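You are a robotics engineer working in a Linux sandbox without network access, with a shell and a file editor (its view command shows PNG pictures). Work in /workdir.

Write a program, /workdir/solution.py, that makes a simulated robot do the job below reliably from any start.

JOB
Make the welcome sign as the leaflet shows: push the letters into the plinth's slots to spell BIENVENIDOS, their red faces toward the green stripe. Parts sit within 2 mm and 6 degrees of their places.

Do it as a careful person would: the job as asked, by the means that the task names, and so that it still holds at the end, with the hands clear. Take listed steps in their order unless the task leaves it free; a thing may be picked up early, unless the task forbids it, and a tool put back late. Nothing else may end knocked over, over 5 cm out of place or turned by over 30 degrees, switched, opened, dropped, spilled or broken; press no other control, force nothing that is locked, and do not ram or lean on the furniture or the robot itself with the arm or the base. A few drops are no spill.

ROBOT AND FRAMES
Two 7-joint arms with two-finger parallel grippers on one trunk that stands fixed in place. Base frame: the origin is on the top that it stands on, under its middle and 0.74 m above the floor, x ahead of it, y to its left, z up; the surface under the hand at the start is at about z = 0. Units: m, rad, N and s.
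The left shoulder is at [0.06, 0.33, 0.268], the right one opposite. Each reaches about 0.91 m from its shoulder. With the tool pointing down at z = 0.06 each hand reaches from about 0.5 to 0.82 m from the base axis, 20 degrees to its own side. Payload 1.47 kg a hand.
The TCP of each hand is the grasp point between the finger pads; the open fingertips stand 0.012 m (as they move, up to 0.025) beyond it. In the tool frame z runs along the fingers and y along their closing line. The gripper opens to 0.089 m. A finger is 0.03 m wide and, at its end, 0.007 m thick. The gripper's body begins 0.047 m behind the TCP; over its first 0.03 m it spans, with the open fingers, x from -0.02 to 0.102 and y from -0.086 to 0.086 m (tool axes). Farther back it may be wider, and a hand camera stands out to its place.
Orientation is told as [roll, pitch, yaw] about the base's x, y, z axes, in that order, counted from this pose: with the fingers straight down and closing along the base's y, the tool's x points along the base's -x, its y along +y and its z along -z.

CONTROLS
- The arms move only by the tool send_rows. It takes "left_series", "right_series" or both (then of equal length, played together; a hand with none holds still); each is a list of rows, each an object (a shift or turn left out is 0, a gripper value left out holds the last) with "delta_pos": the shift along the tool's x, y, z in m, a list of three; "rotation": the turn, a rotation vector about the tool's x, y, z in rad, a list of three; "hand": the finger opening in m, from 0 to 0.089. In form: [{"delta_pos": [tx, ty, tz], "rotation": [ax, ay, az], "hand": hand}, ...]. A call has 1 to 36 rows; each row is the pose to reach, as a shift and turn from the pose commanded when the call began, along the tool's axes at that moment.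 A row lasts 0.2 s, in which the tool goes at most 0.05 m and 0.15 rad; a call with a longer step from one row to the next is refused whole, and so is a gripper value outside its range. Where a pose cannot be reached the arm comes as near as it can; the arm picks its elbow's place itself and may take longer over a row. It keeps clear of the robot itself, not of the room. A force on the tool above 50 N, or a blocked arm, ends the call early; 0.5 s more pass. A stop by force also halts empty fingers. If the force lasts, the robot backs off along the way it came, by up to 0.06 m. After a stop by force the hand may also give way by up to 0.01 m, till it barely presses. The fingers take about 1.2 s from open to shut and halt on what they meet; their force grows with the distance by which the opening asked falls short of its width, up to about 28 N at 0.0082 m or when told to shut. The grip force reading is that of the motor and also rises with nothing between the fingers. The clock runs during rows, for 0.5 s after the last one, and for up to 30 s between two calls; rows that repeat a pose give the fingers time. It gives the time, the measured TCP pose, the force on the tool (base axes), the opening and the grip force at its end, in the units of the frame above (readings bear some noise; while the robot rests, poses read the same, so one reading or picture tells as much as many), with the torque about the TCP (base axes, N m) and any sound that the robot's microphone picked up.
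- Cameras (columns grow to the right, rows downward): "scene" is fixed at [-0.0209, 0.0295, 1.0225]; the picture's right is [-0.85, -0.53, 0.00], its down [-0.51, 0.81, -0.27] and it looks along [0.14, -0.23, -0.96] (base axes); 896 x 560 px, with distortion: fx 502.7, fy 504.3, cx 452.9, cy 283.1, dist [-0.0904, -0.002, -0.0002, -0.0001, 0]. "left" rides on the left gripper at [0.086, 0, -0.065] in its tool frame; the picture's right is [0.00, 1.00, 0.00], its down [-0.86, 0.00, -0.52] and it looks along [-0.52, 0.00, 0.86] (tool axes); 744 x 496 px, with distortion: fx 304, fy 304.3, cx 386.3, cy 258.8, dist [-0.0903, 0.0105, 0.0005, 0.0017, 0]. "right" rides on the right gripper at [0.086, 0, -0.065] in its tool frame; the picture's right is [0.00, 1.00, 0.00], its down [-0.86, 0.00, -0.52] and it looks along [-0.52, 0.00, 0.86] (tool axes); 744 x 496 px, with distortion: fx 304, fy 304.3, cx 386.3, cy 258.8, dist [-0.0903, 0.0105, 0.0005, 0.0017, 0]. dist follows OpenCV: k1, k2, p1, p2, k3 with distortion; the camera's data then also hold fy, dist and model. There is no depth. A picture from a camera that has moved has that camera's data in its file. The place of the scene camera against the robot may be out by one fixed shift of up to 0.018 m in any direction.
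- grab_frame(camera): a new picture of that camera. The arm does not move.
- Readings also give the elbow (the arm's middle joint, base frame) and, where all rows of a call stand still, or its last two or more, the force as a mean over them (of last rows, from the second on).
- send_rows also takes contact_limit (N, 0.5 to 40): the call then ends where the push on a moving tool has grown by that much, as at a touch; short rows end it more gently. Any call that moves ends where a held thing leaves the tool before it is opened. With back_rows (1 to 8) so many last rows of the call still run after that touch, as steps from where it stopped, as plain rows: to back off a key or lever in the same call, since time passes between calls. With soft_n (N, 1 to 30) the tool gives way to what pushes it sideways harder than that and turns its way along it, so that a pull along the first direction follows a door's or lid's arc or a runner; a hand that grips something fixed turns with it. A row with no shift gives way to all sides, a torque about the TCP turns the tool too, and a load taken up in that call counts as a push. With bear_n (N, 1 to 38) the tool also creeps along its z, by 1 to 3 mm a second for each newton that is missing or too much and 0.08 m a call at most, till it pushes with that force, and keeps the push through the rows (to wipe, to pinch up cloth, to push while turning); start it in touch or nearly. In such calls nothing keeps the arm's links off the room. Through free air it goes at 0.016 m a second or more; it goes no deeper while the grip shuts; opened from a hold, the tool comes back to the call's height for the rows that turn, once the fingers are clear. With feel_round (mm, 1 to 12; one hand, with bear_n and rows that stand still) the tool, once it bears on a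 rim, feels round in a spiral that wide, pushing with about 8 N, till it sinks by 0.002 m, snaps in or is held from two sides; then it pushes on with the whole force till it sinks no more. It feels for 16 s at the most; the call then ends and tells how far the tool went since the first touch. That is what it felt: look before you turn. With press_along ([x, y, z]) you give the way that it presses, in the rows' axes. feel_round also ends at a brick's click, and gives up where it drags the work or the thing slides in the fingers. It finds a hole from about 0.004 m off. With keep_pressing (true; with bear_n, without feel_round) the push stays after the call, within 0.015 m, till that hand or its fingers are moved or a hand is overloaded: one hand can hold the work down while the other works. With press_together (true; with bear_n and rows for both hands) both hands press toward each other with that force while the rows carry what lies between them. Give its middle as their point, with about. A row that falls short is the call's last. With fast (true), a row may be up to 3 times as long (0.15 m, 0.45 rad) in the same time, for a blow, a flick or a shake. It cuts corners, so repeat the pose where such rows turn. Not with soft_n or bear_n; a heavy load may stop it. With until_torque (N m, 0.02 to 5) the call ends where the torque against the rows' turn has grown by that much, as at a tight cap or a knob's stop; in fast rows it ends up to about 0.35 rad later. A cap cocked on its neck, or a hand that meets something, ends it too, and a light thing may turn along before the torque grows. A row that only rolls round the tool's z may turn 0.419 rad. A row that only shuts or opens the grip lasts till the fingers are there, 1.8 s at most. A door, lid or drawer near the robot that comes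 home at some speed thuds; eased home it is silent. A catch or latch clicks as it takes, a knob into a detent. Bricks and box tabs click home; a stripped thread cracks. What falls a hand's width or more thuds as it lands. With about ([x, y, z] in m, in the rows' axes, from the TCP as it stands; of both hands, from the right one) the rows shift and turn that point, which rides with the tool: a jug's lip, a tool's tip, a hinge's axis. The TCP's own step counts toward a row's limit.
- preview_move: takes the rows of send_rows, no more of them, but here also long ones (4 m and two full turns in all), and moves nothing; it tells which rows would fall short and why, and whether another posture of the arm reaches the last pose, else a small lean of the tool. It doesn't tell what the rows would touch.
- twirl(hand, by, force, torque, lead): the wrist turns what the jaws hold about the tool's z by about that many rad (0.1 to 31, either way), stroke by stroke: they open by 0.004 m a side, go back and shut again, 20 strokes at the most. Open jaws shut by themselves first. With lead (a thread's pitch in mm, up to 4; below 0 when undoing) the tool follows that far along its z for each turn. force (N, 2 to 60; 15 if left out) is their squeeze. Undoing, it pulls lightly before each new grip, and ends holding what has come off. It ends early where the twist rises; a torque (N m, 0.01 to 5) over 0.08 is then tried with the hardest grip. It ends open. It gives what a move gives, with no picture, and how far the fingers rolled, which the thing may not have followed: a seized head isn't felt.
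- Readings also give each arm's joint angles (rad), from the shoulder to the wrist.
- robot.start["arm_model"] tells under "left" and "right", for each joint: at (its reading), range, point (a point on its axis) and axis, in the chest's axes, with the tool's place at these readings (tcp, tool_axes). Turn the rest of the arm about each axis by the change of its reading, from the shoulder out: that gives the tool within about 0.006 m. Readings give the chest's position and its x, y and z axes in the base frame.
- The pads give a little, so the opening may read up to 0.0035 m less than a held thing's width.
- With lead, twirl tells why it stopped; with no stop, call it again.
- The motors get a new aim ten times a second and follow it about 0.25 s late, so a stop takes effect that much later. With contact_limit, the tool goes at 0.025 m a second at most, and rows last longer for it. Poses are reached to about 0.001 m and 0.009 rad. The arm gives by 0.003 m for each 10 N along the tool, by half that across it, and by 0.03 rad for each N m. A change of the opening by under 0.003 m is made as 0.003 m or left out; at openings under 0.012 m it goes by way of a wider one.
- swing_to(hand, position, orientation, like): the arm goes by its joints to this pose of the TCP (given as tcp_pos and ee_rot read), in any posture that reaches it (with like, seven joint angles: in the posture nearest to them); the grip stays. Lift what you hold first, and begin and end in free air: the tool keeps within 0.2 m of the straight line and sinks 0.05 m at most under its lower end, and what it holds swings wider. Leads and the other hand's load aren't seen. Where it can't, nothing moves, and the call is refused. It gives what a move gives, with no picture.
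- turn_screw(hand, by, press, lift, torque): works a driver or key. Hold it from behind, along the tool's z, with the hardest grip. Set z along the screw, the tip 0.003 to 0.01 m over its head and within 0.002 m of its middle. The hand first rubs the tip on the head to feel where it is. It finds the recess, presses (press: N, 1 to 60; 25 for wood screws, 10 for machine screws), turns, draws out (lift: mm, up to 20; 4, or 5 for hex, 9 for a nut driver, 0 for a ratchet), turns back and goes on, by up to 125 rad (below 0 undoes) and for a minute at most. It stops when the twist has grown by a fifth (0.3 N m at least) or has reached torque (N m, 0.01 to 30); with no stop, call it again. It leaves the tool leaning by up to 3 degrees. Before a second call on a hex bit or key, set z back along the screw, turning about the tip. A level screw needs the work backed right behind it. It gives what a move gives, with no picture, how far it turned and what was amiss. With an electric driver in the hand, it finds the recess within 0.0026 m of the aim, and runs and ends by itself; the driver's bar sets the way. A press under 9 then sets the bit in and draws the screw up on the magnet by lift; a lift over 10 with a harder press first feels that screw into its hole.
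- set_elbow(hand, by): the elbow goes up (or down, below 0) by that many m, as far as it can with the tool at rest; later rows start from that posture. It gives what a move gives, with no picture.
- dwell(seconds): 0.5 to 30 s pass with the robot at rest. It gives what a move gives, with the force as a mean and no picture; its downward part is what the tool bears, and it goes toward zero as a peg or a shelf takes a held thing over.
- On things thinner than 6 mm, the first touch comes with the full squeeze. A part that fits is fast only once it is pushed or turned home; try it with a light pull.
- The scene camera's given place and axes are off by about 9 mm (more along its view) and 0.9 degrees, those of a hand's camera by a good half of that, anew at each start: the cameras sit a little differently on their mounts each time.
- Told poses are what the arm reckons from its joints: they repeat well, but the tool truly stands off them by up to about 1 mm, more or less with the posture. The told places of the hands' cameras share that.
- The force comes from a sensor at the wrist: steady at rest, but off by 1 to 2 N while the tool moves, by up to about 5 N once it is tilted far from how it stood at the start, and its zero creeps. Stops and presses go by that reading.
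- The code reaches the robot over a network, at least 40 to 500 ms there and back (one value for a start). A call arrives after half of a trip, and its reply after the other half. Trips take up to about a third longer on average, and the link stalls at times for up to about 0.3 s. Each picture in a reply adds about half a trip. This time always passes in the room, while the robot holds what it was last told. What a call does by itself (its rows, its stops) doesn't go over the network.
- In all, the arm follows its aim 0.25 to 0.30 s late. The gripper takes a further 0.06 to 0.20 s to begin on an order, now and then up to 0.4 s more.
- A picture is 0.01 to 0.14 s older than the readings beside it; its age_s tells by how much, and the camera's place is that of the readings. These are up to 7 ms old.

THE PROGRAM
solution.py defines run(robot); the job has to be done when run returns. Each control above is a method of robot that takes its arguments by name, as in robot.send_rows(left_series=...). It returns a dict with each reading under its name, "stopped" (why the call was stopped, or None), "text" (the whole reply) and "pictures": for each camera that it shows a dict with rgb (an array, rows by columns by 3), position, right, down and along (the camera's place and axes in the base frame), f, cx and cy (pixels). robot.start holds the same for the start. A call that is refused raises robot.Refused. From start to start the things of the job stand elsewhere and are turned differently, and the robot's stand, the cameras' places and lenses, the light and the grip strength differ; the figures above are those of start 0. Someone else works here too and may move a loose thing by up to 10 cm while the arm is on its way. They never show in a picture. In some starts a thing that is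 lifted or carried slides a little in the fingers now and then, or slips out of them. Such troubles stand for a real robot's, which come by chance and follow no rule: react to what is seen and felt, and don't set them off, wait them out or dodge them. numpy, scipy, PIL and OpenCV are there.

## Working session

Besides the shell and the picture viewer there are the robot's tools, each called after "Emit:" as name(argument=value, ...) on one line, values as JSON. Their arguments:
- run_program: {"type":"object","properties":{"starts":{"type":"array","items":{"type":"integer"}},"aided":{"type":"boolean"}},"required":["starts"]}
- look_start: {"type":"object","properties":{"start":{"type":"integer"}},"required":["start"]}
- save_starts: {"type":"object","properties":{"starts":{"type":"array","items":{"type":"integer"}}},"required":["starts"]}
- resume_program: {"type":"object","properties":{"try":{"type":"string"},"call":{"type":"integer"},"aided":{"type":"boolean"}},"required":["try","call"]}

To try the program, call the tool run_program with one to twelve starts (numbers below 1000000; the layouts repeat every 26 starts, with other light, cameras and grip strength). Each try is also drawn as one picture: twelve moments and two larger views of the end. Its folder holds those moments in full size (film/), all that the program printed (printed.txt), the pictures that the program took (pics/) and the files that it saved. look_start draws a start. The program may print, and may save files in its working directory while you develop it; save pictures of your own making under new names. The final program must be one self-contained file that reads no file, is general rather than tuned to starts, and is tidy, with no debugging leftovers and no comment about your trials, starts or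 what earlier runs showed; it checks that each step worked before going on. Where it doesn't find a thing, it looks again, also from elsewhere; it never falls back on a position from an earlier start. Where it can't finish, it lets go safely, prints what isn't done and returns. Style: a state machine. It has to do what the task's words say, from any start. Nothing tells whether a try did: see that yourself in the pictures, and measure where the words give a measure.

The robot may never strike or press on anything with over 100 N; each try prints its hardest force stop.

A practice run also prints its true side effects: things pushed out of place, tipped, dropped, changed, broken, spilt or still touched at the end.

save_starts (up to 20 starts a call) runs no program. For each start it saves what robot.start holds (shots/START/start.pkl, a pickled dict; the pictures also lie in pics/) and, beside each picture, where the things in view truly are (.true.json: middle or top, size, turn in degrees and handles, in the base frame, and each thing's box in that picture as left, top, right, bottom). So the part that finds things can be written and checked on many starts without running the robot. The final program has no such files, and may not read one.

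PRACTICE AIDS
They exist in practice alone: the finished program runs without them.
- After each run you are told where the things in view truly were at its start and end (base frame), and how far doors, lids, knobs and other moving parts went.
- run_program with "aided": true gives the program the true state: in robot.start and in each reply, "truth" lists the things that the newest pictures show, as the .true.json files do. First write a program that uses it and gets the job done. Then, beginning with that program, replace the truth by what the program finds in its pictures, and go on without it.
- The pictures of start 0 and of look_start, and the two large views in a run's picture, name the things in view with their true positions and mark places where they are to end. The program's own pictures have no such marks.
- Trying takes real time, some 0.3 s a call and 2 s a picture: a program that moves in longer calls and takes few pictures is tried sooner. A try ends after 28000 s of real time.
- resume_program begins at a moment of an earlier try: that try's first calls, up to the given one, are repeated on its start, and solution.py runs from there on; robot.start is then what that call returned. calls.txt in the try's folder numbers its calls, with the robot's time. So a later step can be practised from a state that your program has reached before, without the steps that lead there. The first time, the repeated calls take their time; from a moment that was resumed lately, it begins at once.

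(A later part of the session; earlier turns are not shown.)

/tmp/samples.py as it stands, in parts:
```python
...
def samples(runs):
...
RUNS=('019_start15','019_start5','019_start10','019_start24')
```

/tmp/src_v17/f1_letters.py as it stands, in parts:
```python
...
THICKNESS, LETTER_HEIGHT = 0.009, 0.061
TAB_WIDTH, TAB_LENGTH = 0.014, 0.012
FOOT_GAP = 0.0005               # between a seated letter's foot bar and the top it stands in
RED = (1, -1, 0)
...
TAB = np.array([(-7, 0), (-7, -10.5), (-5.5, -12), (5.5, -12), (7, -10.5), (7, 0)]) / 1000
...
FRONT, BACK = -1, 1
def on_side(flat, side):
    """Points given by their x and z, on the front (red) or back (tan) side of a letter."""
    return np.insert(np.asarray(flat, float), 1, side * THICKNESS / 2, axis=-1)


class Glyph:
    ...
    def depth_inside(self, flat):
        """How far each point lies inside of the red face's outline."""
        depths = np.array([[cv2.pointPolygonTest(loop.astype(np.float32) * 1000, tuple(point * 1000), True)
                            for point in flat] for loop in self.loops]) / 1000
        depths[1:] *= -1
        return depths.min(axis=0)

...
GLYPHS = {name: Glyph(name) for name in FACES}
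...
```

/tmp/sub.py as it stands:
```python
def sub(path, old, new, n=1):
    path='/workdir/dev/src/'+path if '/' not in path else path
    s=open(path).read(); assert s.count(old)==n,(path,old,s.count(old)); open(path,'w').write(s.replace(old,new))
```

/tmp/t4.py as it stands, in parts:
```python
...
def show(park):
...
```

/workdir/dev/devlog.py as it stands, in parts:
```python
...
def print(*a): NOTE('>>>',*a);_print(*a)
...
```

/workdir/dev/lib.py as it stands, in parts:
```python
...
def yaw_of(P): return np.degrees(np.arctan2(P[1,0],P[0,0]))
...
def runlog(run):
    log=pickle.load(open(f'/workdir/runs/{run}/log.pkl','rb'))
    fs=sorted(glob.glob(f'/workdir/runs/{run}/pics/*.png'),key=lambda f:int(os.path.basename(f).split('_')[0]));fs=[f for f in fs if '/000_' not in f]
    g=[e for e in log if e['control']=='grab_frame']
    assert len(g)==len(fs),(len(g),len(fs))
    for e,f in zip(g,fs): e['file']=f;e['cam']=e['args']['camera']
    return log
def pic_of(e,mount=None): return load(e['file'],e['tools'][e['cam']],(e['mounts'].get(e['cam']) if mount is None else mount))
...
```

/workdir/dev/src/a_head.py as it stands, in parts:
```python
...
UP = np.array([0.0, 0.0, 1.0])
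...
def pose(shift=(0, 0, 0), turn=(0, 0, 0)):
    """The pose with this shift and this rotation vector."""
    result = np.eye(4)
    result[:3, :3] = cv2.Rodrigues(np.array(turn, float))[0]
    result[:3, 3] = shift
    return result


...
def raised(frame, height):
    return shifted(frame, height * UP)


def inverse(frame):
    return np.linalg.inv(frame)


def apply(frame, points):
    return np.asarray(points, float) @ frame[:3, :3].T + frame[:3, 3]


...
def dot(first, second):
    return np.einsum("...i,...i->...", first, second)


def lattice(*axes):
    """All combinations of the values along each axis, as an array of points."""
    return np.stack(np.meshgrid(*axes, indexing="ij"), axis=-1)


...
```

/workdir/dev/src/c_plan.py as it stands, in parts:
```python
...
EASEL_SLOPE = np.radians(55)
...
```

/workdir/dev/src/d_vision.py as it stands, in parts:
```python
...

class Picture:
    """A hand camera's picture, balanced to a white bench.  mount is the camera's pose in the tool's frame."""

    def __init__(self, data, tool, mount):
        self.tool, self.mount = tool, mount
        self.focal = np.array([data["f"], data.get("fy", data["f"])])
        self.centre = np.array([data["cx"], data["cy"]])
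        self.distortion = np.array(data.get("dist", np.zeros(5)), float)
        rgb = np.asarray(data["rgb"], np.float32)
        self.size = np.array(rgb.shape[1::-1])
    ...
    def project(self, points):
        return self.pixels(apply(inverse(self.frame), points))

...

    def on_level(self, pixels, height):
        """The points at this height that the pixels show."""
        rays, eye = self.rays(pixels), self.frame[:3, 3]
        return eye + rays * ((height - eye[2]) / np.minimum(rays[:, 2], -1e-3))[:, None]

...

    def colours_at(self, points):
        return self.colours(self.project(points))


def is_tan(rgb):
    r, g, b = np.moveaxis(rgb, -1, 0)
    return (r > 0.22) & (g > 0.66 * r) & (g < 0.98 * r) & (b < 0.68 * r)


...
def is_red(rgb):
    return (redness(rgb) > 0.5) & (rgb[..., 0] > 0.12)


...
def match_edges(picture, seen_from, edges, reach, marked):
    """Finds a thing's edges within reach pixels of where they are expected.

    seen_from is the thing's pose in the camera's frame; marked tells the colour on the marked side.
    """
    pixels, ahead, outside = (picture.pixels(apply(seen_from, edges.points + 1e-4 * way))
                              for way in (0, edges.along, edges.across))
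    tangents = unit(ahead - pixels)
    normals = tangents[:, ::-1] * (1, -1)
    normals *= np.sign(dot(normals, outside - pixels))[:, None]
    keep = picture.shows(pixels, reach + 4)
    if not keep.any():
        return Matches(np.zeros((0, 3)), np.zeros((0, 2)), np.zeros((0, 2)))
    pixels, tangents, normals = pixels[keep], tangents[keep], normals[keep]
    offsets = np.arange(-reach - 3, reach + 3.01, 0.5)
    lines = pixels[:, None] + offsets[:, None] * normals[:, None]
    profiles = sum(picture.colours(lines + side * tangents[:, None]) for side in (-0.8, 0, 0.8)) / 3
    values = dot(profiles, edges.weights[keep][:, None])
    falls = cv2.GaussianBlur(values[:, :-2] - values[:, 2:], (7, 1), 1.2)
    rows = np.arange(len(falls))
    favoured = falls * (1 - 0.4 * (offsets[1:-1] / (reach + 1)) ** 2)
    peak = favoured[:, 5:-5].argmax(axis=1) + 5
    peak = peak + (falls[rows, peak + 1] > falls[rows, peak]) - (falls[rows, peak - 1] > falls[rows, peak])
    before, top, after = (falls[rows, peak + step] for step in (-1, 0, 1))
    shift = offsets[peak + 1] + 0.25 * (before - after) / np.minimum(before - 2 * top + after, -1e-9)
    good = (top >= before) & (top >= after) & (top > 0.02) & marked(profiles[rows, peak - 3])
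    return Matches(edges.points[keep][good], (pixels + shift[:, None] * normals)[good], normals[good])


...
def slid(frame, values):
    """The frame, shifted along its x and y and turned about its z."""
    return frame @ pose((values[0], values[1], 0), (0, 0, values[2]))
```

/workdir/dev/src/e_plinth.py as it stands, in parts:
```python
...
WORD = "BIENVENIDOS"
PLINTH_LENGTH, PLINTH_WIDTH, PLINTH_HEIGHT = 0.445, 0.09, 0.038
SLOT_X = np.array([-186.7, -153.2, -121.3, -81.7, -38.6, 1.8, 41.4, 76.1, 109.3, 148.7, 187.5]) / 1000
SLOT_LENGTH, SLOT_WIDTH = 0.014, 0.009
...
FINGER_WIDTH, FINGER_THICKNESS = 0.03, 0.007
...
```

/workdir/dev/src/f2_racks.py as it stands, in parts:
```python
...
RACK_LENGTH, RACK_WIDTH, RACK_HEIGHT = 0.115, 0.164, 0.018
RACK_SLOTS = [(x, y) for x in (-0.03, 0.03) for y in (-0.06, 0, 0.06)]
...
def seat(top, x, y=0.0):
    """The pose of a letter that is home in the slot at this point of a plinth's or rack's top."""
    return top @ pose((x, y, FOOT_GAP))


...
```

View /workdir/dev/m1.png

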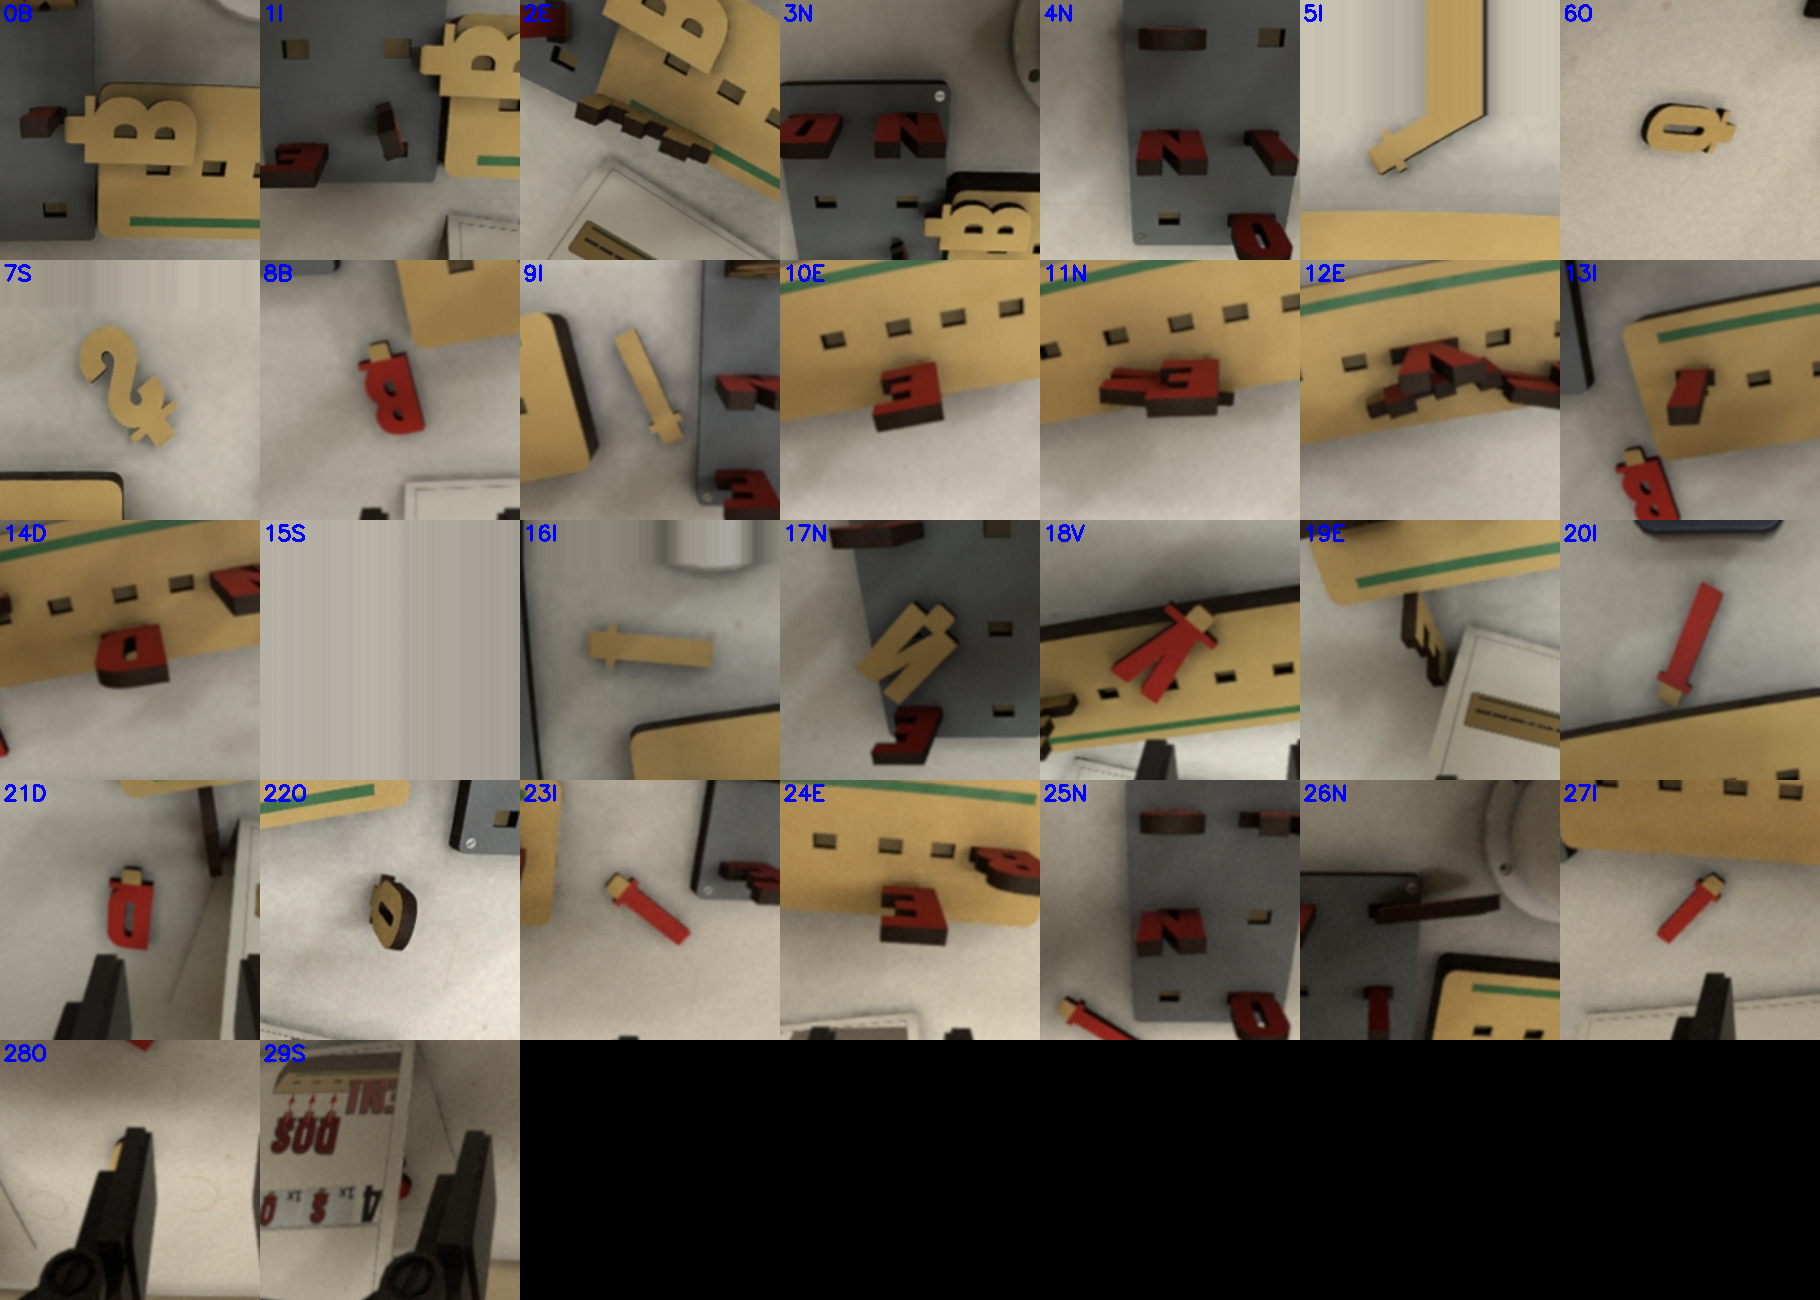

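```bash
cd /workdir; ls shots | tr '\n' ' '; cat dev/mont.py; cat > /tmp/t36.py <<'E'
exec(open('/workdir/dev/lib.py').read())
ims=[]
for run in ('019_start24','019_start5'):
    log=runlog(run);g=[e for e in log if e['control']=='grab_frame']
    ims+=[cv2.imread(g[i]['file']) for i in (0,1,4)]
    t=[t for e in g for t in e['reply']['truth'] if 'leaflet' in t['name']][0];print(t)
cv2.imwrite('/workdir/dev/m1.png',cv2.resize(np.vstack([np.hstack(ims[:3]),np.hstack(ims[3:])]),None,fx=.8,fy=.8,interpolation=cv2.INTER_AREA))
E
python3 /tmp/t36.py
```

```text
0 1 10 12 13 14 15 16 17 18 19 2 20 21 22 23 24 25 26 27 28 3 4 5 6 7 8 9 import cv2,numpy as np,sys,pickle
def mont(files,out,cols,sc=1.0):
    ims=[cv2.imread(f) for f in files]
    ims=[cv2.resize(i,None,fx=sc,fy=sc,interpolation=cv2.INTER_AREA) for i in ims]
    h=max(i.shape[0] for i in ims);w=max(i.shape[1] for i in ims)
    rows=(len(ims)+cols-1)//cols
    M=np.zeros((rows*h,cols*w,3),np.uint8)
    for k,i in enumerate(ims):
        M[k//cols*h:k//cols*h+i.shape[0],k%cols*w:k%cols*w+i.shape[1]]=i
    cv2.imwrite(out,M)
if __name__=='__main__':
    mont(sys.argv[4:],sys.argv[1],int(sys.argv[2]),float(sys.argv[3]))
{'name': 'leaflet', 'centre': [0.486, -0.247, 0.133], 'size': [0.42, 0.193, 0.265], 'yaw': -83.0, 'tilt': 0, 'foot_top_z': [0.0, 0.265]}
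{'name': 'leaflet', 'centre': [0.512, -0.183, 0.133], 'size': [0.42, 0.193, 0.265], 'yaw': -87.0, 'tilt': 0, 'foot_top_z': [0.0, 0.265]}
```

View /workdir/dev/m1.png

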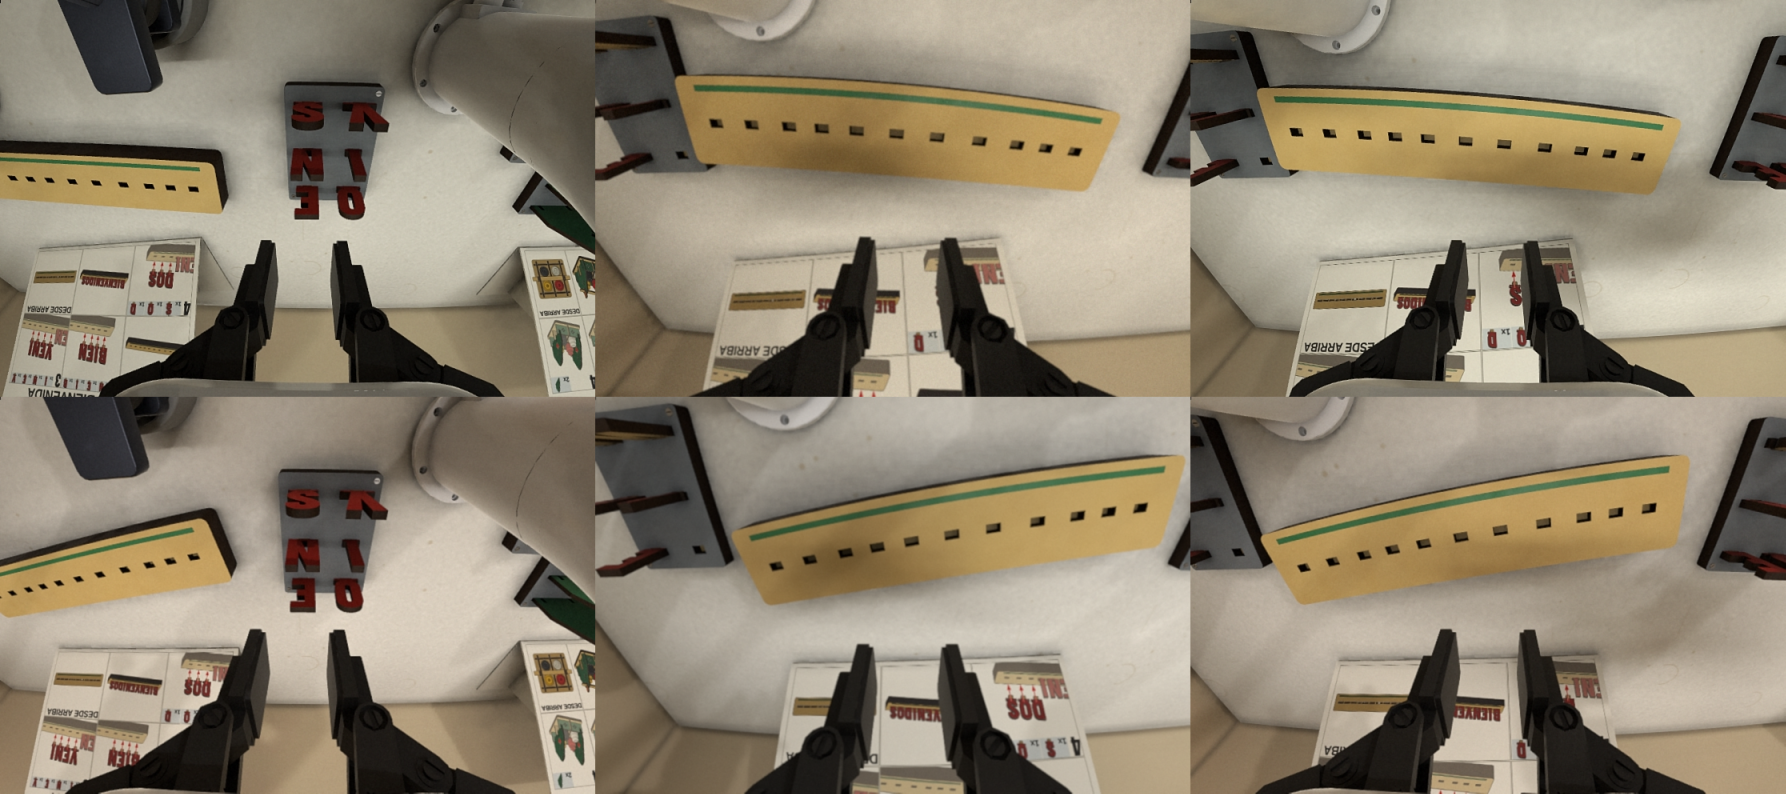

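View /workdir/runs/019_start24/pics/000_scene.png

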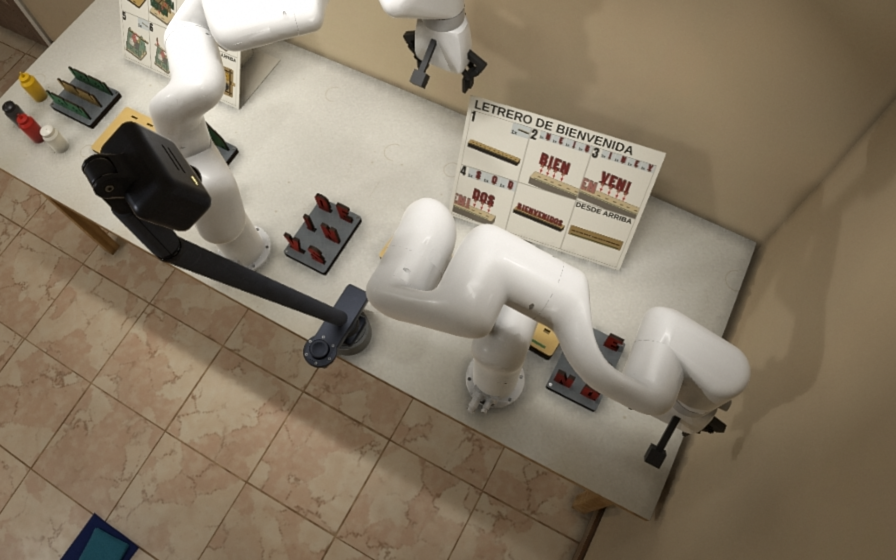

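```bash
cd /workdir; cat > /tmp/t37.py <<'E'
exec(open('/workdir/dev/lib.py').read())
def NOTE(*a):pass
LEAFLET_WIDTH=0.42
def find_easel(pictures, near):
    face = lattice(np.arange(-0.45, 0.45, 0.005), np.arange(0.02, 0.3, 0.005), [0]).reshape(-1, 3)
    face = apply(pose(turn=(EASEL_SLOPE, 0, 0)), face)
    inks=[cv2.GaussianBlur(is_red(p.rgb).astype(np.float32),(0,0),1.5) for p in pictures]
    def sample(img,px):
        flat = px.reshape(-1, 2).astype(np.float32)
        padded = np.vstack((flat, np.zeros((-len(flat) % 256, 2), np.float32))).reshape(-1, 256, 2)
        return cv2.remap(img, padded, None, cv2.INTER_LINEAR).reshape(-1)[:len(flat)]
    def agreement(foot):
        ink=np.array([sample(i,p.project(apply(foot,face))) for i,p in zip(inks,pictures)])
        return ink.sum(axis=0)**2-(ink**2).sum(axis=0), ink
    foot=pose((near+0.06,-0.15,0),-np.pi/2*UP)
    for step,count in ((0.008,12),(0.002,3)):
        c=[slid(foot,(0,a*step,b*step*5)) for a in range(-count,count+1) for b in range(-min(count,8),min(count,8)+1)]
        sc=[agreement(f)[0].sum() for f in c];foot=c[np.argmax(sc)]
    a,ink=agreement(foot)
    xs=face[a>1.0,0]
    return foot,max(sc),xs
for run in sorted(os.listdir('/workdir/runs')):
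    if run[:3] not in('018','019'):continue
    log=runlog(run);g=[e for e in log if e['control']=='grab_frame' and e['job']['letter'] is None]
    M=[e for e in log if 'mounts' in e][-1]['mounts']
    t=[t for e in g for t in e['reply']['truth'] if 'leaflet' in t['name'] and t['centre'][1]<0.3][0]
    ps=[pic_of(e,M[e['cam']]) for e in g];t0=time.time()
    foot,s,xs=find_easel(ps,g[-1]['job']['easel'])
    T=pose((*t['centre'][:2],0),np.radians(t['yaw'])*UP)@pose((0,-0.0965,0))
    d=inverse(T)@foot
    print(run,len(ps),'score %.0f'%s,'dy %.1f dyaw %.1f'%(d[1,3]*1000,yaw_of(d)),'ink',(np.percentile(xs,[0,1,99,100])+d[0,3]).round(3),len(xs),'%.1fs'%(time.time()-t0))
E
python3 /tmp/t37.py
```

```text
018_start15 17 score 5649 dy -49.6 dyaw 27.5 ink [-0.435 -0.43   0.355  0.36 ] 679 4.1s
018_start18 13 score 3386 dy -21.5 dyaw -3.4 ink [-0.176 -0.171  0.479  0.489] 342 3.1s
018_start2 14 score 3143 dy -19.7 dyaw -4.3 ink [-0.169 -0.166  0.136  0.141] 251 3.3s
018_start20 13 score 1832 dy -9.0 dyaw 1.3 ink [-0.162 -0.157  0.171  0.173] 248 3.1s
018_start4 13 score 1718 dy -108.9 dyaw 13.9 ink [-0.345 -0.345  0.2    0.205] 209 3.0s
018_start9 13 score 1789 dy -20.0 dyaw -2.9 ink [-0.166 -0.161  0.154  0.154] 218 2.9s
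019_start10 13 score 2509 dy -79.4 dyaw 32.6 ink [-0.292 -0.287  0.268  0.273] 315 2.8s
019_start15 13 score 3106 dy -51.4 dyaw 28.1 ink [-0.429 -0.429  0.361  0.366] 503 3.0s
019_start24 13 score 2399 dy -10.8 dyaw 13.1 ink [-0.507 -0.507  0.323  0.328] 398 3.0s
019_start5 13 score 1638 dy -19.6 dyaw -5.3 ink [-0.169 -0.164  0.131  0.141] 198 3.1s
```

```bash
cd /workdir; cat > /tmp/t38.py <<'E'
exec(open('/workdir/dev/lib.py').read())
def NOTE(*a):pass
def sample(img,px):
    flat = px.reshape(-1, 2).astype(np.float32)
    padded = np.vstack((flat, np.zeros((-len(flat) % 256, 2), np.float32))).reshape(-1, 256, 2)
    return cv2.remap(img, padded, None, cv2.INTER_LINEAR).reshape(-1)[:len(flat)]
from scipy.optimize import minimize
ims=[]
for run in ('018_start18','018_start2','018_start9','019_start5','019_start24','019_start15'):
    log=runlog(run);g=[e for e in log if e['control']=='grab_frame'][:40]
    M=[e for e in log if 'mounts' in e][-1]['mounts']
    t=[t for e in g for t in e['reply']['truth'] if 'leaflet' in t['name'] and t['centre'][1]<0.3][0]
    ps=[pic_of(e,M[e['cam']]) for e in g]
    T=pose((*t['centre'][:2],0),np.radians(t['yaw'])*UP)@pose((0,-0.0965,0))
    face = lattice(np.arange(-0.22, 0.22, 0.003), np.arange(0.02, 0.32, 0.003), [0]).reshape(-1, 3)
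    inks=[cv2.GaussianBlur(is_red(p.rgb).astype(np.float32),(0,0),1.2) for p in ps]
    def sc(v):
        F=T@pose((0,v[0],0),(0,0,v[2]))@pose(turn=(v[1],0,0));ink=np.array([sample(i,p.project(apply(F,face))) for i,p in zip(inks,ps)])
        return -(ink.sum(axis=0)**2-(ink**2).sum(axis=0)).sum()
    c=[(d,np.radians(s),0) for d in np.arange(-0.04,0.03,0.008) for s in range(50,75,3)]
    v=min(c,key=sc);v=minimize(sc,v,method='Nelder-Mead',options=dict(initial_simplex=np.array(v)+np.vstack((np.zeros(3),np.diag([0.004,0.03,0.02]))),maxfev=120)).x
    print(run,'dy %.1f slope %.1f dyaw %.1f'%(v[0]*1000,np.degrees(v[1]),np.degrees(v[2])),sc(v))
    F=T@pose((0,v[0],0),(0,0,v[2]))@pose(turn=(v[1],0,0))
    G=lattice(np.arange(0.35,-0.03,-0.001),np.arange(-0.25,0.25,0.001),[0])[:,:,0][...,[1,0,2]]
    st=np.array([p.colours_at(apply(F,G)) for p in ps]);st[st.max(axis=-1)<0.15]=np.nan
    ims.append(np.clip(np.nan_to_num(np.nanmedian(st,axis=0))[...,::-1]*220,0,255).astype(np.uint8))
cv2.imwrite('/workdir/dev/m1.png',np.vstack([np.hstack(ims[:3]),np.hstack(ims[3:])]))
E
python3 /tmp/t38.py 2>/dev/null
```

```text
018_start18 dy -0.5 slope 60.3 dyaw 0.3 -30252.297
018_start2 dy -3.3 slope 59.4 dyaw -0.1 -21942.148
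018_start9 dy -0.2 slope 61.3 dyaw 0.9 -33940.453
019_start5 dy -1.2 slope 60.7 dyaw -0.2 -32679.06
019_start24 dy -0.4 slope 60.3 dyaw 1.1 -33403.56
019_start15 dy -2.1 slope 60.1 dyaw 0.2 -38713.137
```

View /workdir/dev/m1.png

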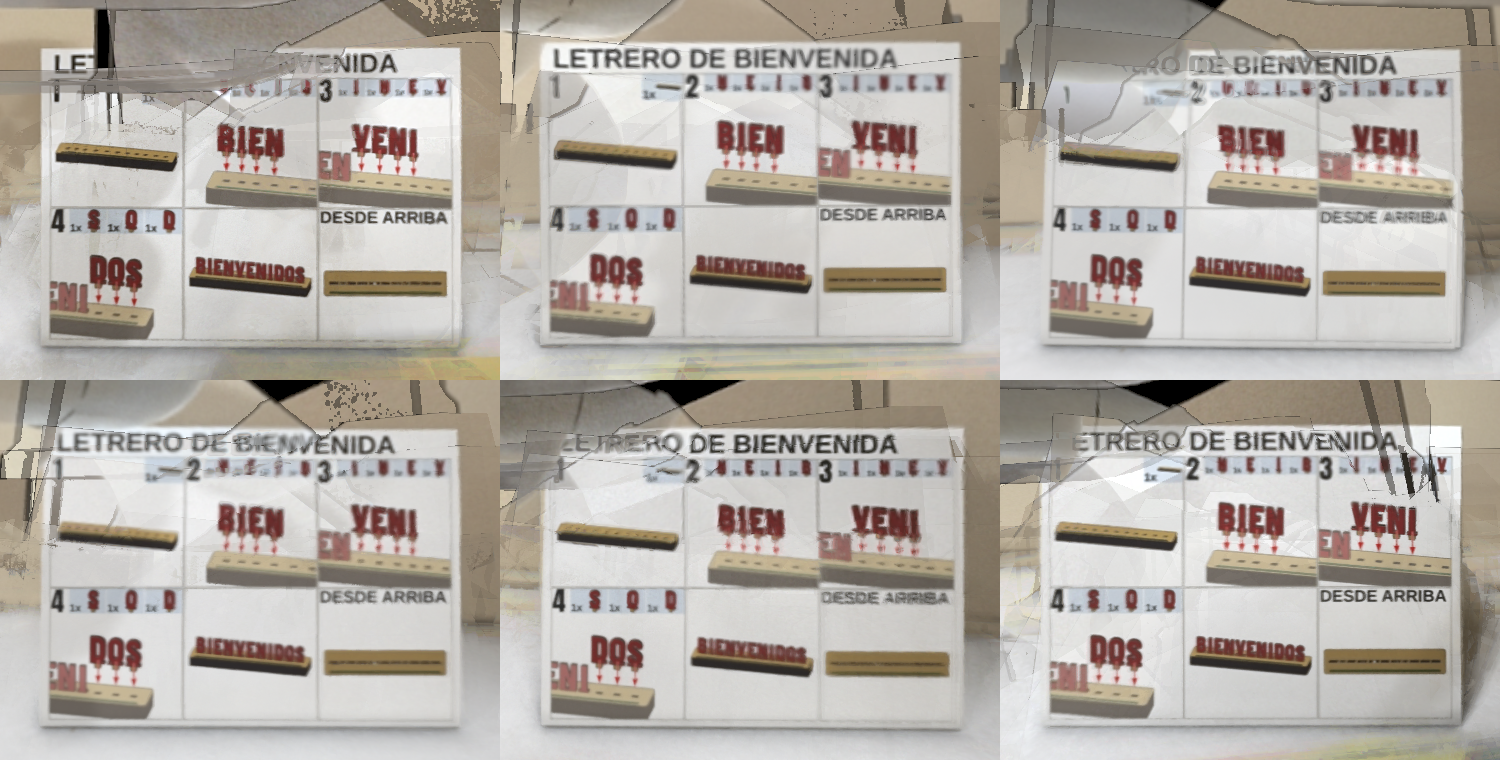

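```bash
cd /workdir/dev; cp -r src /tmp/src_v19; cat /tmp/sub.py; cat > src/f4_loose.py <<'E'
# ---------------------------------------------------------------------------------------------
# Finding a loose letter among the known things
# ---------------------------------------------------------------------------------------------

RED_PAINT, BARE_WOOD, DARK_EDGE = range(3)
ANY_COLOUR = [RED_PAINT, BARE_WOOD, DARK_EDGE]

# A box: the pose of its middle, its half lengths, and which of the letters' colours it may show.
Box = namedtuple("Box", "frame half colours")


def box(frame, corner, opposite, colours=ANY_COLOUR):
    return Box(frame @ pose(np.add(corner, opposite) / 2), abs(np.subtract(corner, opposite)) / 2, colours)


def slab(top, length, width, depth, colours):
    return box(top, (-length / 2, -width / 2, -depth), (length / 2, width / 2, 0), colours)


def letter_box(glyph, place):
    return box(place, (-glyph.half_width, -THICKNESS / 2, 0), (glyph.half_width, THICKNESS / 2, LETTER_HEIGHT))


def fixture_boxes(plinth, racks):
    slots = [seat(plinth, x) for x in SLOT_X] + [seat(rack, *spot) for rack in racks for spot in RACK_SLOTS]
    return ([slab(plinth, PLINTH_LENGTH, PLINTH_WIDTH, 0.0005, [BARE_WOOD]),
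             slab(raised(plinth, -0.0005), PLINTH_LENGTH, PLINTH_WIDTH, PLINTH_HEIGHT, [DARK_EDGE])]
            + [slab(rack, RACK_LENGTH, RACK_WIDTH, 0.0005, []) for rack in racks]
            + [slab(raised(rack, -0.0005), RACK_LENGTH, RACK_WIDTH, RACK_HEIGHT, [DARK_EDGE]) for rack in racks]
            + [slab(slot, SLOT_LENGTH, SLOT_WIDTH, 0.001, [BARE_WOOD, DARK_EDGE]) for slot in slots])


def fingertip(gap):
    """How far the fingertips stand beyond the TCP: the fingers swing on links."""
    return np.sqrt(0.055 ** 2 - (gap / 2 - 0.009) ** 2) - 0.03


def gripper_boxes(tool, gap):
    tip, inner = fingertip(gap), gap / 2
    joints = ((0, 0.017, 0, FINGER_THICKNESS), (0.017, 0.037, 0, 0.011), (0.037, 0.054, 0, 0.021),
              (0.054, 0.1, -inner, 0.038))
    fingers = [box(tool, (-FINGER_WIDTH / 2, side * (inner + inside), tip - start),
                   (FINGER_WIDTH / 2, side * (inner + outside), tip - end))
               for start, end, inside, outside in joints for side in (-1, 1)]
    return fingers + [box(tool, (-0.022, -0.05, -0.077), (0.022, 0.05, -0.047)),
                      box(tool, (-0.04, -0.055, -0.15), (0.04, 0.055, -0.077)),
                      box(tool, (0.06, -0.025, -0.11), (0.105, 0.025, -0.047))]


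def cast(picture, boxes):
    """For each pixel, how far off the nearest box is and which colours it may show, with some leeway."""
    pixels = lattice(*(np.arange(0.5, size, 2) for size in picture.size)).transpose(1, 0, 2)
    rays, eye = picture.rays(pixels).T.astype(np.float32), picture.frame[:3, 3]
    depth, colours = np.full(rays.shape[1], 9, np.float32), np.zeros((rays.shape[1], 3), np.uint8)
    for frame, half, shown in boxes:
        start = apply(inverse(frame), eye)[:, None].astype(np.float32)
        slopes = 1 / (frame[:3, :3].T.astype(np.float32) @ rays + 1e-9)
        middle, spread = -start * slopes, abs(slopes) * half[:, None].astype(np.float32)
        enter, leave = (middle - spread).max(axis=0), (middle + spread).min(axis=0)
        hit = (enter > 0) & (enter < leave) & (enter < depth)
        depth[hit], colours[hit] = enter[hit], np.isin(ANY_COLOUR, shown)
    depth = cv2.erode(depth.reshape(pixels.shape[:2]), np.ones((3, 3)))
    colours = cv2.dilate(colours.reshape(*pixels.shape[:2], 3), np.ones((5, 5)))
    return [cv2.resize(image, tuple(picture.size), interpolation=cv2.INTER_NEAREST) for image in (depth, colours)]


class Evidence:
    """What a picture tells of a letter that is not among the known boxes.

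    A letter's colour speaks for it where the boxes do not explain it; any other colour speaks against it.
    """

    def __init__(self, picture, boxes, gap):
        self.picture = picture
        self.depth, expected = cast(picture, boxes + gripper_boxes(picture.tool, gap))
        rgb = cv2.GaussianBlur(picture.rgb, (0, 0), 0.6)
        red, tan = is_red(rgb), is_tan(rgb)
        seen = np.stack((red, tan, (rgb[..., 1] < 0.22) & ~red & ~tan), axis=-1)
        self.news = (seen & (expected == 0)).astype(np.float32)
        self.votes = self.news - ~seen
        self.softened = {}

    def soft_votes(self, leeway):
        """The votes for points that may be this many pixels off, with the depth of the known things."""
        if leeway not in self.softened:
            votes = cv2.dilate(self.votes, np.ones((leeway // 2 * 2 + 1,) * 2))
            self.softened[leeway] = np.dstack((cv2.GaussianBlur(votes, (0, 0), 0.7 + leeway / 2), self.depth))
        return self.softened[leeway]

    def weigh(self, surface, places, leeway):
        """The area of a letter's surface that shows at each place, and the votes that it gets, in m2."""
        seen_from = (inverse(self.picture.frame) @ places).astype(np.float32)
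        axes = seen_from[:, :3, :3].transpose(0, 2, 1)
        points = surface.points @ axes + seen_from[:, None, :3, 3]
        distances = np.linalg.norm(points, axis=-1)
        found = sample(self.soft_votes(leeway), self.picture.pixels(points))
        areas = np.maximum(-dot(surface.areas @ axes, points) / distances, 0) * (distances < found[..., 3] + 0.004)
        return areas.sum(axis=1), dot(areas, found[:, np.arange(len(surface.colours)), surface.colours])


# Patches of a letter's surface: where they are, their areas as outward vectors, their colours.
Surface = namedtuple("Surface", "points areas colours")


def surface_of(glyph, spacing):
    flat = lattice(np.arange(-0.0195, 0.02, spacing), np.arange(spacing / 2 - TAB_LENGTH, LETTER_HEIGHT, spacing))
    flat = flat.reshape(-1, 2)
    tab = (flat[:, 1] < 0) & (abs(flat[:, 0]) < TAB_WIDTH / 2)
    flat, tab = (column[tab | (glyph.depth_inside(flat) > 0)] for column in (flat, tab))
    parts = [(on_side(flat, side), np.tile((0, side * spacing ** 2, 0), (len(flat), 1)),
              np.where(tab | (side == BACK), BARE_WOOD, RED_PAINT)) for side in (FRONT, BACK)]
    outline = np.vstack((glyph.loops[0][:1], TAB, glyph.loops[0][1:]))
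    for loop in [outline] + glyph.loops[1:]:
        loop = np.vstack((loop, loop[:1]))
        run = np.append(0, np.cumsum(np.linalg.norm(np.diff(loop, axis=0), axis=1)))
        ends = np.column_stack([np.interp(np.linspace(0, run[-1], int(run[-1] / spacing)), run, axis)
                                for axis in loop.T])
        for side in (-0.5, 0.5):
            outward = on_side(np.diff(ends, axis=0)[:, ::-1] * (1, -1), 0) * THICKNESS / 2
            parts.append((on_side((ends[1:] + ends[:-1]) / 2, side), outward, np.full(len(outward), DARK_EDGE)))
    points, areas, colours = map(np.concatenate, zip(*parts))
    return Surface(points.astype(np.float32), areas.astype(np.float32), colours)


def jiggled(places, shifts, turns):
    """Letters' poses, shifted and turned about their middles by amounts in the base frame."""
    moved = places @ pose(LETTER_MIDDLE)
    moved[..., :3, :3] = Rotation.from_rotvec(turns.reshape(-1, 3)).as_matrix().reshape(*turns.shape, 3) @ moved[..., :3, :3]
    moved[..., :3, 3] += shifts
    return moved @ pose(-LETTER_MIDDLE)


Find = namedtuple("Find", "place area share")


def settle(evidences, glyph, places, stages, rng):
    """The pose near the given ones that the evidence bears out best, by ever finer random steps.

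    A stage is the leeway in pixels, the size of the steps and how many poses are followed up.
    """
    for leeway, step, kept in stages:
        surface = surface_of(glyph, 0.002 + leeway * 0.0004)

        def merit(tried):
            sunk = np.maximum(-(tried[..., 2, :3] @ surface.points.T).min(axis=-1) - tried[..., 2, 3], 0)
            votes = sum(evidence.weigh(surface, tried.reshape(-1, 4, 4), leeway)[1] for evidence in evidences)
            return votes.reshape(sunk.shape) - 0.1 * len(evidences) * sunk

        places = places[np.argsort(-merit(places))[:kept]]
        for _ in range(5):
            steps = rng.normal(0, step, (2, len(places), 40, 3)) * rng.uniform(0, 1.5, (2, len(places), 40, 1))
            steps[:, :, 0] = 0
            tried = jiggled(np.repeat(places[:, None], 40, axis=1), steps[0], steps[1] / 0.02)
            places = tried[np.arange(len(tried)), merit(tried).argmax(axis=1)]
    place = places[merit(places).argmax()]
    shown, votes = np.sum([evidence.weigh(surface, place[None], 0) for evidence in evidences], axis=(0, 2))
    return Find(place, votes / len(evidences), votes / (shown + 1e-9))


ROUGH_STAGES = ((8, 0.005, 40), (4, 0.003, 14))
FINE_STAGES = ((2, 0.0015, 6), (0, 0.0008, 3), (0, 0.0004, 2))


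def likely_spots(evidences, around, within):
    """The points where the pictures show most of the letters' colours unexplained, the likeliest first."""
    span = np.arange(-within, within, 0.006)
    grid = lattice(around[0] + span, around[1] + span, (0.005, 0.024, 0.043, 0.06, 0.075)).reshape(-1, 3)
    total, seen = np.zeros(len(grid)), np.zeros(len(grid))
    for evidence in evidences:
        news = cv2.GaussianBlur(evidence.news @ np.float32((1, 1, 0.5)), (0, 0), 9)
        found = sample(np.dstack((news, evidence.depth)), evidence.picture.project(grid))
        visible = np.linalg.norm(grid - evidence.picture.frame[:3, 3], axis=1) < found[:, 1] + 0.01
        total, seen = total + np.sqrt(found[:, 0]) * visible, seen + visible
    scores, spots = total / (seen + 0.5), []
    while scores.max() > 0.12 and len(spots) < 4:
        spots.append(grid[scores.argmax()])
        scores[np.linalg.norm(grid[:, :2] - spots[-1][:2], axis=1) < 0.035] = 0
    return spots


def locate(evidences, glyph, spot, rng):
    """The letter's pose near a spot: flat, upright, on its side or leaning."""
    rests = Rotation.create_group("O").as_matrix()
    yaws = Rotation.from_rotvec(np.outer(np.radians(np.arange(0, 90, 10)), UP)).as_matrix()
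    turns = np.concatenate((np.tile((yaws[:, None] @ rests).reshape(-1, 3, 3), (8, 1, 1)),
                            Rotation.from_quat(rng.normal(size=(1000, 4))).as_matrix()))
    places = np.tile(np.eye(4), (len(turns), 1, 1))
    places[:, :3, :3] = turns
    places[:, :3, 3] = spot - turns @ LETTER_MIDDLE + rng.normal(0, 0.007, (len(turns), 3))
    rough = settle(evidences, glyph, places, ROUGH_STAGES + FINE_STAGES[:1], rng).place
    flips = [pose(LETTER_MIDDLE) @ pose(turn=np.pi * axis) @ pose(-LETTER_MIDDLE) for axis in np.eye(4, 3)]
    return settle(evidences, glyph, np.repeat(rough @ flips, 3, axis=0), ROUGH_STAGES[1:] + FINE_STAGES, rng)


E
python3 - <<'E'
exec(open('/tmp/sub.py').read())
sub('/workdir/dev/src/d_vision.py','''class Picture:
    """A hand''','''def sample(image, pixels):
    """An image's values at these pixels; zero outside of it."""
    flat = pixels.reshape(-1, 2).astype(np.float32)
    padded = np.vstack((flat, np.zeros((-len(flat) % 256, 2), np.float32))).reshape(-1, 256, 2)
    found = cv2.remap(image, padded, None, cv2.INTER_LINEAR).reshape(-1, *image.shape[2:])
    return found[:len(flat)].reshape(pixels.shape[:-1] + image.shape[2:])


class Picture:
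    """A hand''')
s=open('/workdir/dev/src/d_vision.py').read()
a=s.index('    def on_level');b=s.index('    def colours_at')
s=s[:a]+s[b:]
s=s.replace('return self.colours(self.project(points))','return sample(self.rgb, self.project(points))').replace('picture.colours(lines','sample(picture.rgb, lines')
open('/workdir/dev/src/d_vision.py','w').write(s)
sub('/workdir/dev/src/f1_letters.py','FOOT_GAP =','LETTER_MIDDLE = np.array([0, 0, (LETTER_HEIGHT - TAB_LENGTH) / 2])\nFOOT_GAP =')
E
grep -n "on_level\|\.colours(" src/*.py
cat > /tmp/t39.py <<'E'
exec(open('/tmp/samples.py').read())
S=samples(RUNS);pickle.dump(S,open('/tmp/S.pkl','wb'))
s=S[int(sys.argv[1])]
def leaflet_of(s):
    t=[t for ss in S if ss['run']==s['run'] for e in ss['es'] for t in e['reply']['truth'] if 'leaflet' in t['name'] and t['centre'][1]<0.3][0]
    return pose((*t['centre'][:2],0),np.radians(t['yaw'])*UP)@pose((0,-0.0965,0))
def boxes_of(s):
    j=s['es'][0]['job'];B=fixture_boxes(j['plinth'],j['racks'])+[letter_box(GLYPHS[g],p) for g,p in j['stock']]
    for t in s['all']:
        if t is not s['truth'] and abs(t['centre'][2]-0.063)<1e-3 and t['tilt']==0:
            x=apply(inverse(j['plinth']),t['centre'])[0];k=abs(SLOT_X-x).argmin();B.append(letter_box(GLYPHS[WORD[k]],seat(j['plinth'],SLOT_X[k])))
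    return B+[box(leaflet_of(s)@pose(turn=(np.radians(60),0,0)),(-0.21,0,-0.005),(0.21,0.3,0))]
ims=[];t0=time.time()
for k in sys.argv[1:]:
  s=S[int(k)];row=[]
  for e in s['es']:
    p=pic_of(e);ev=Evidence(p,boxes_of(s),0.03)
    im=(p.raw*0.7).astype(np.uint8);im[ev.depth<0.16]//=2;im[ev.depth<0.16,1]+=60
    im[ev.news[...,0]>0]=(255,0,255);im[ev.news[...,1]>0]=(255,255,0);im[ev.news[...,2]>0]=(0,120,255);row.append(im[...,::-1])
  ims.append(np.hstack(row))
print(time.time()-t0)
cv2.imwrite('/workdir/dev/m1.png',cv2.resize(np.vstack(ims),None,fx=.8,fy=.8,interpolation=cv2.INTER_AREA))
E
python3 /tmp/t39.py 0 17 26
```

```text
def sub(path, old, new, n=1):
    path='/workdir/dev/src/'+path if '/' not in path else path
    s=open(path).read(); assert s.count(old)==n,(path,old,s.count(old)); open(path,'w').write(s.replace(old,new))
0.565753698348999
```

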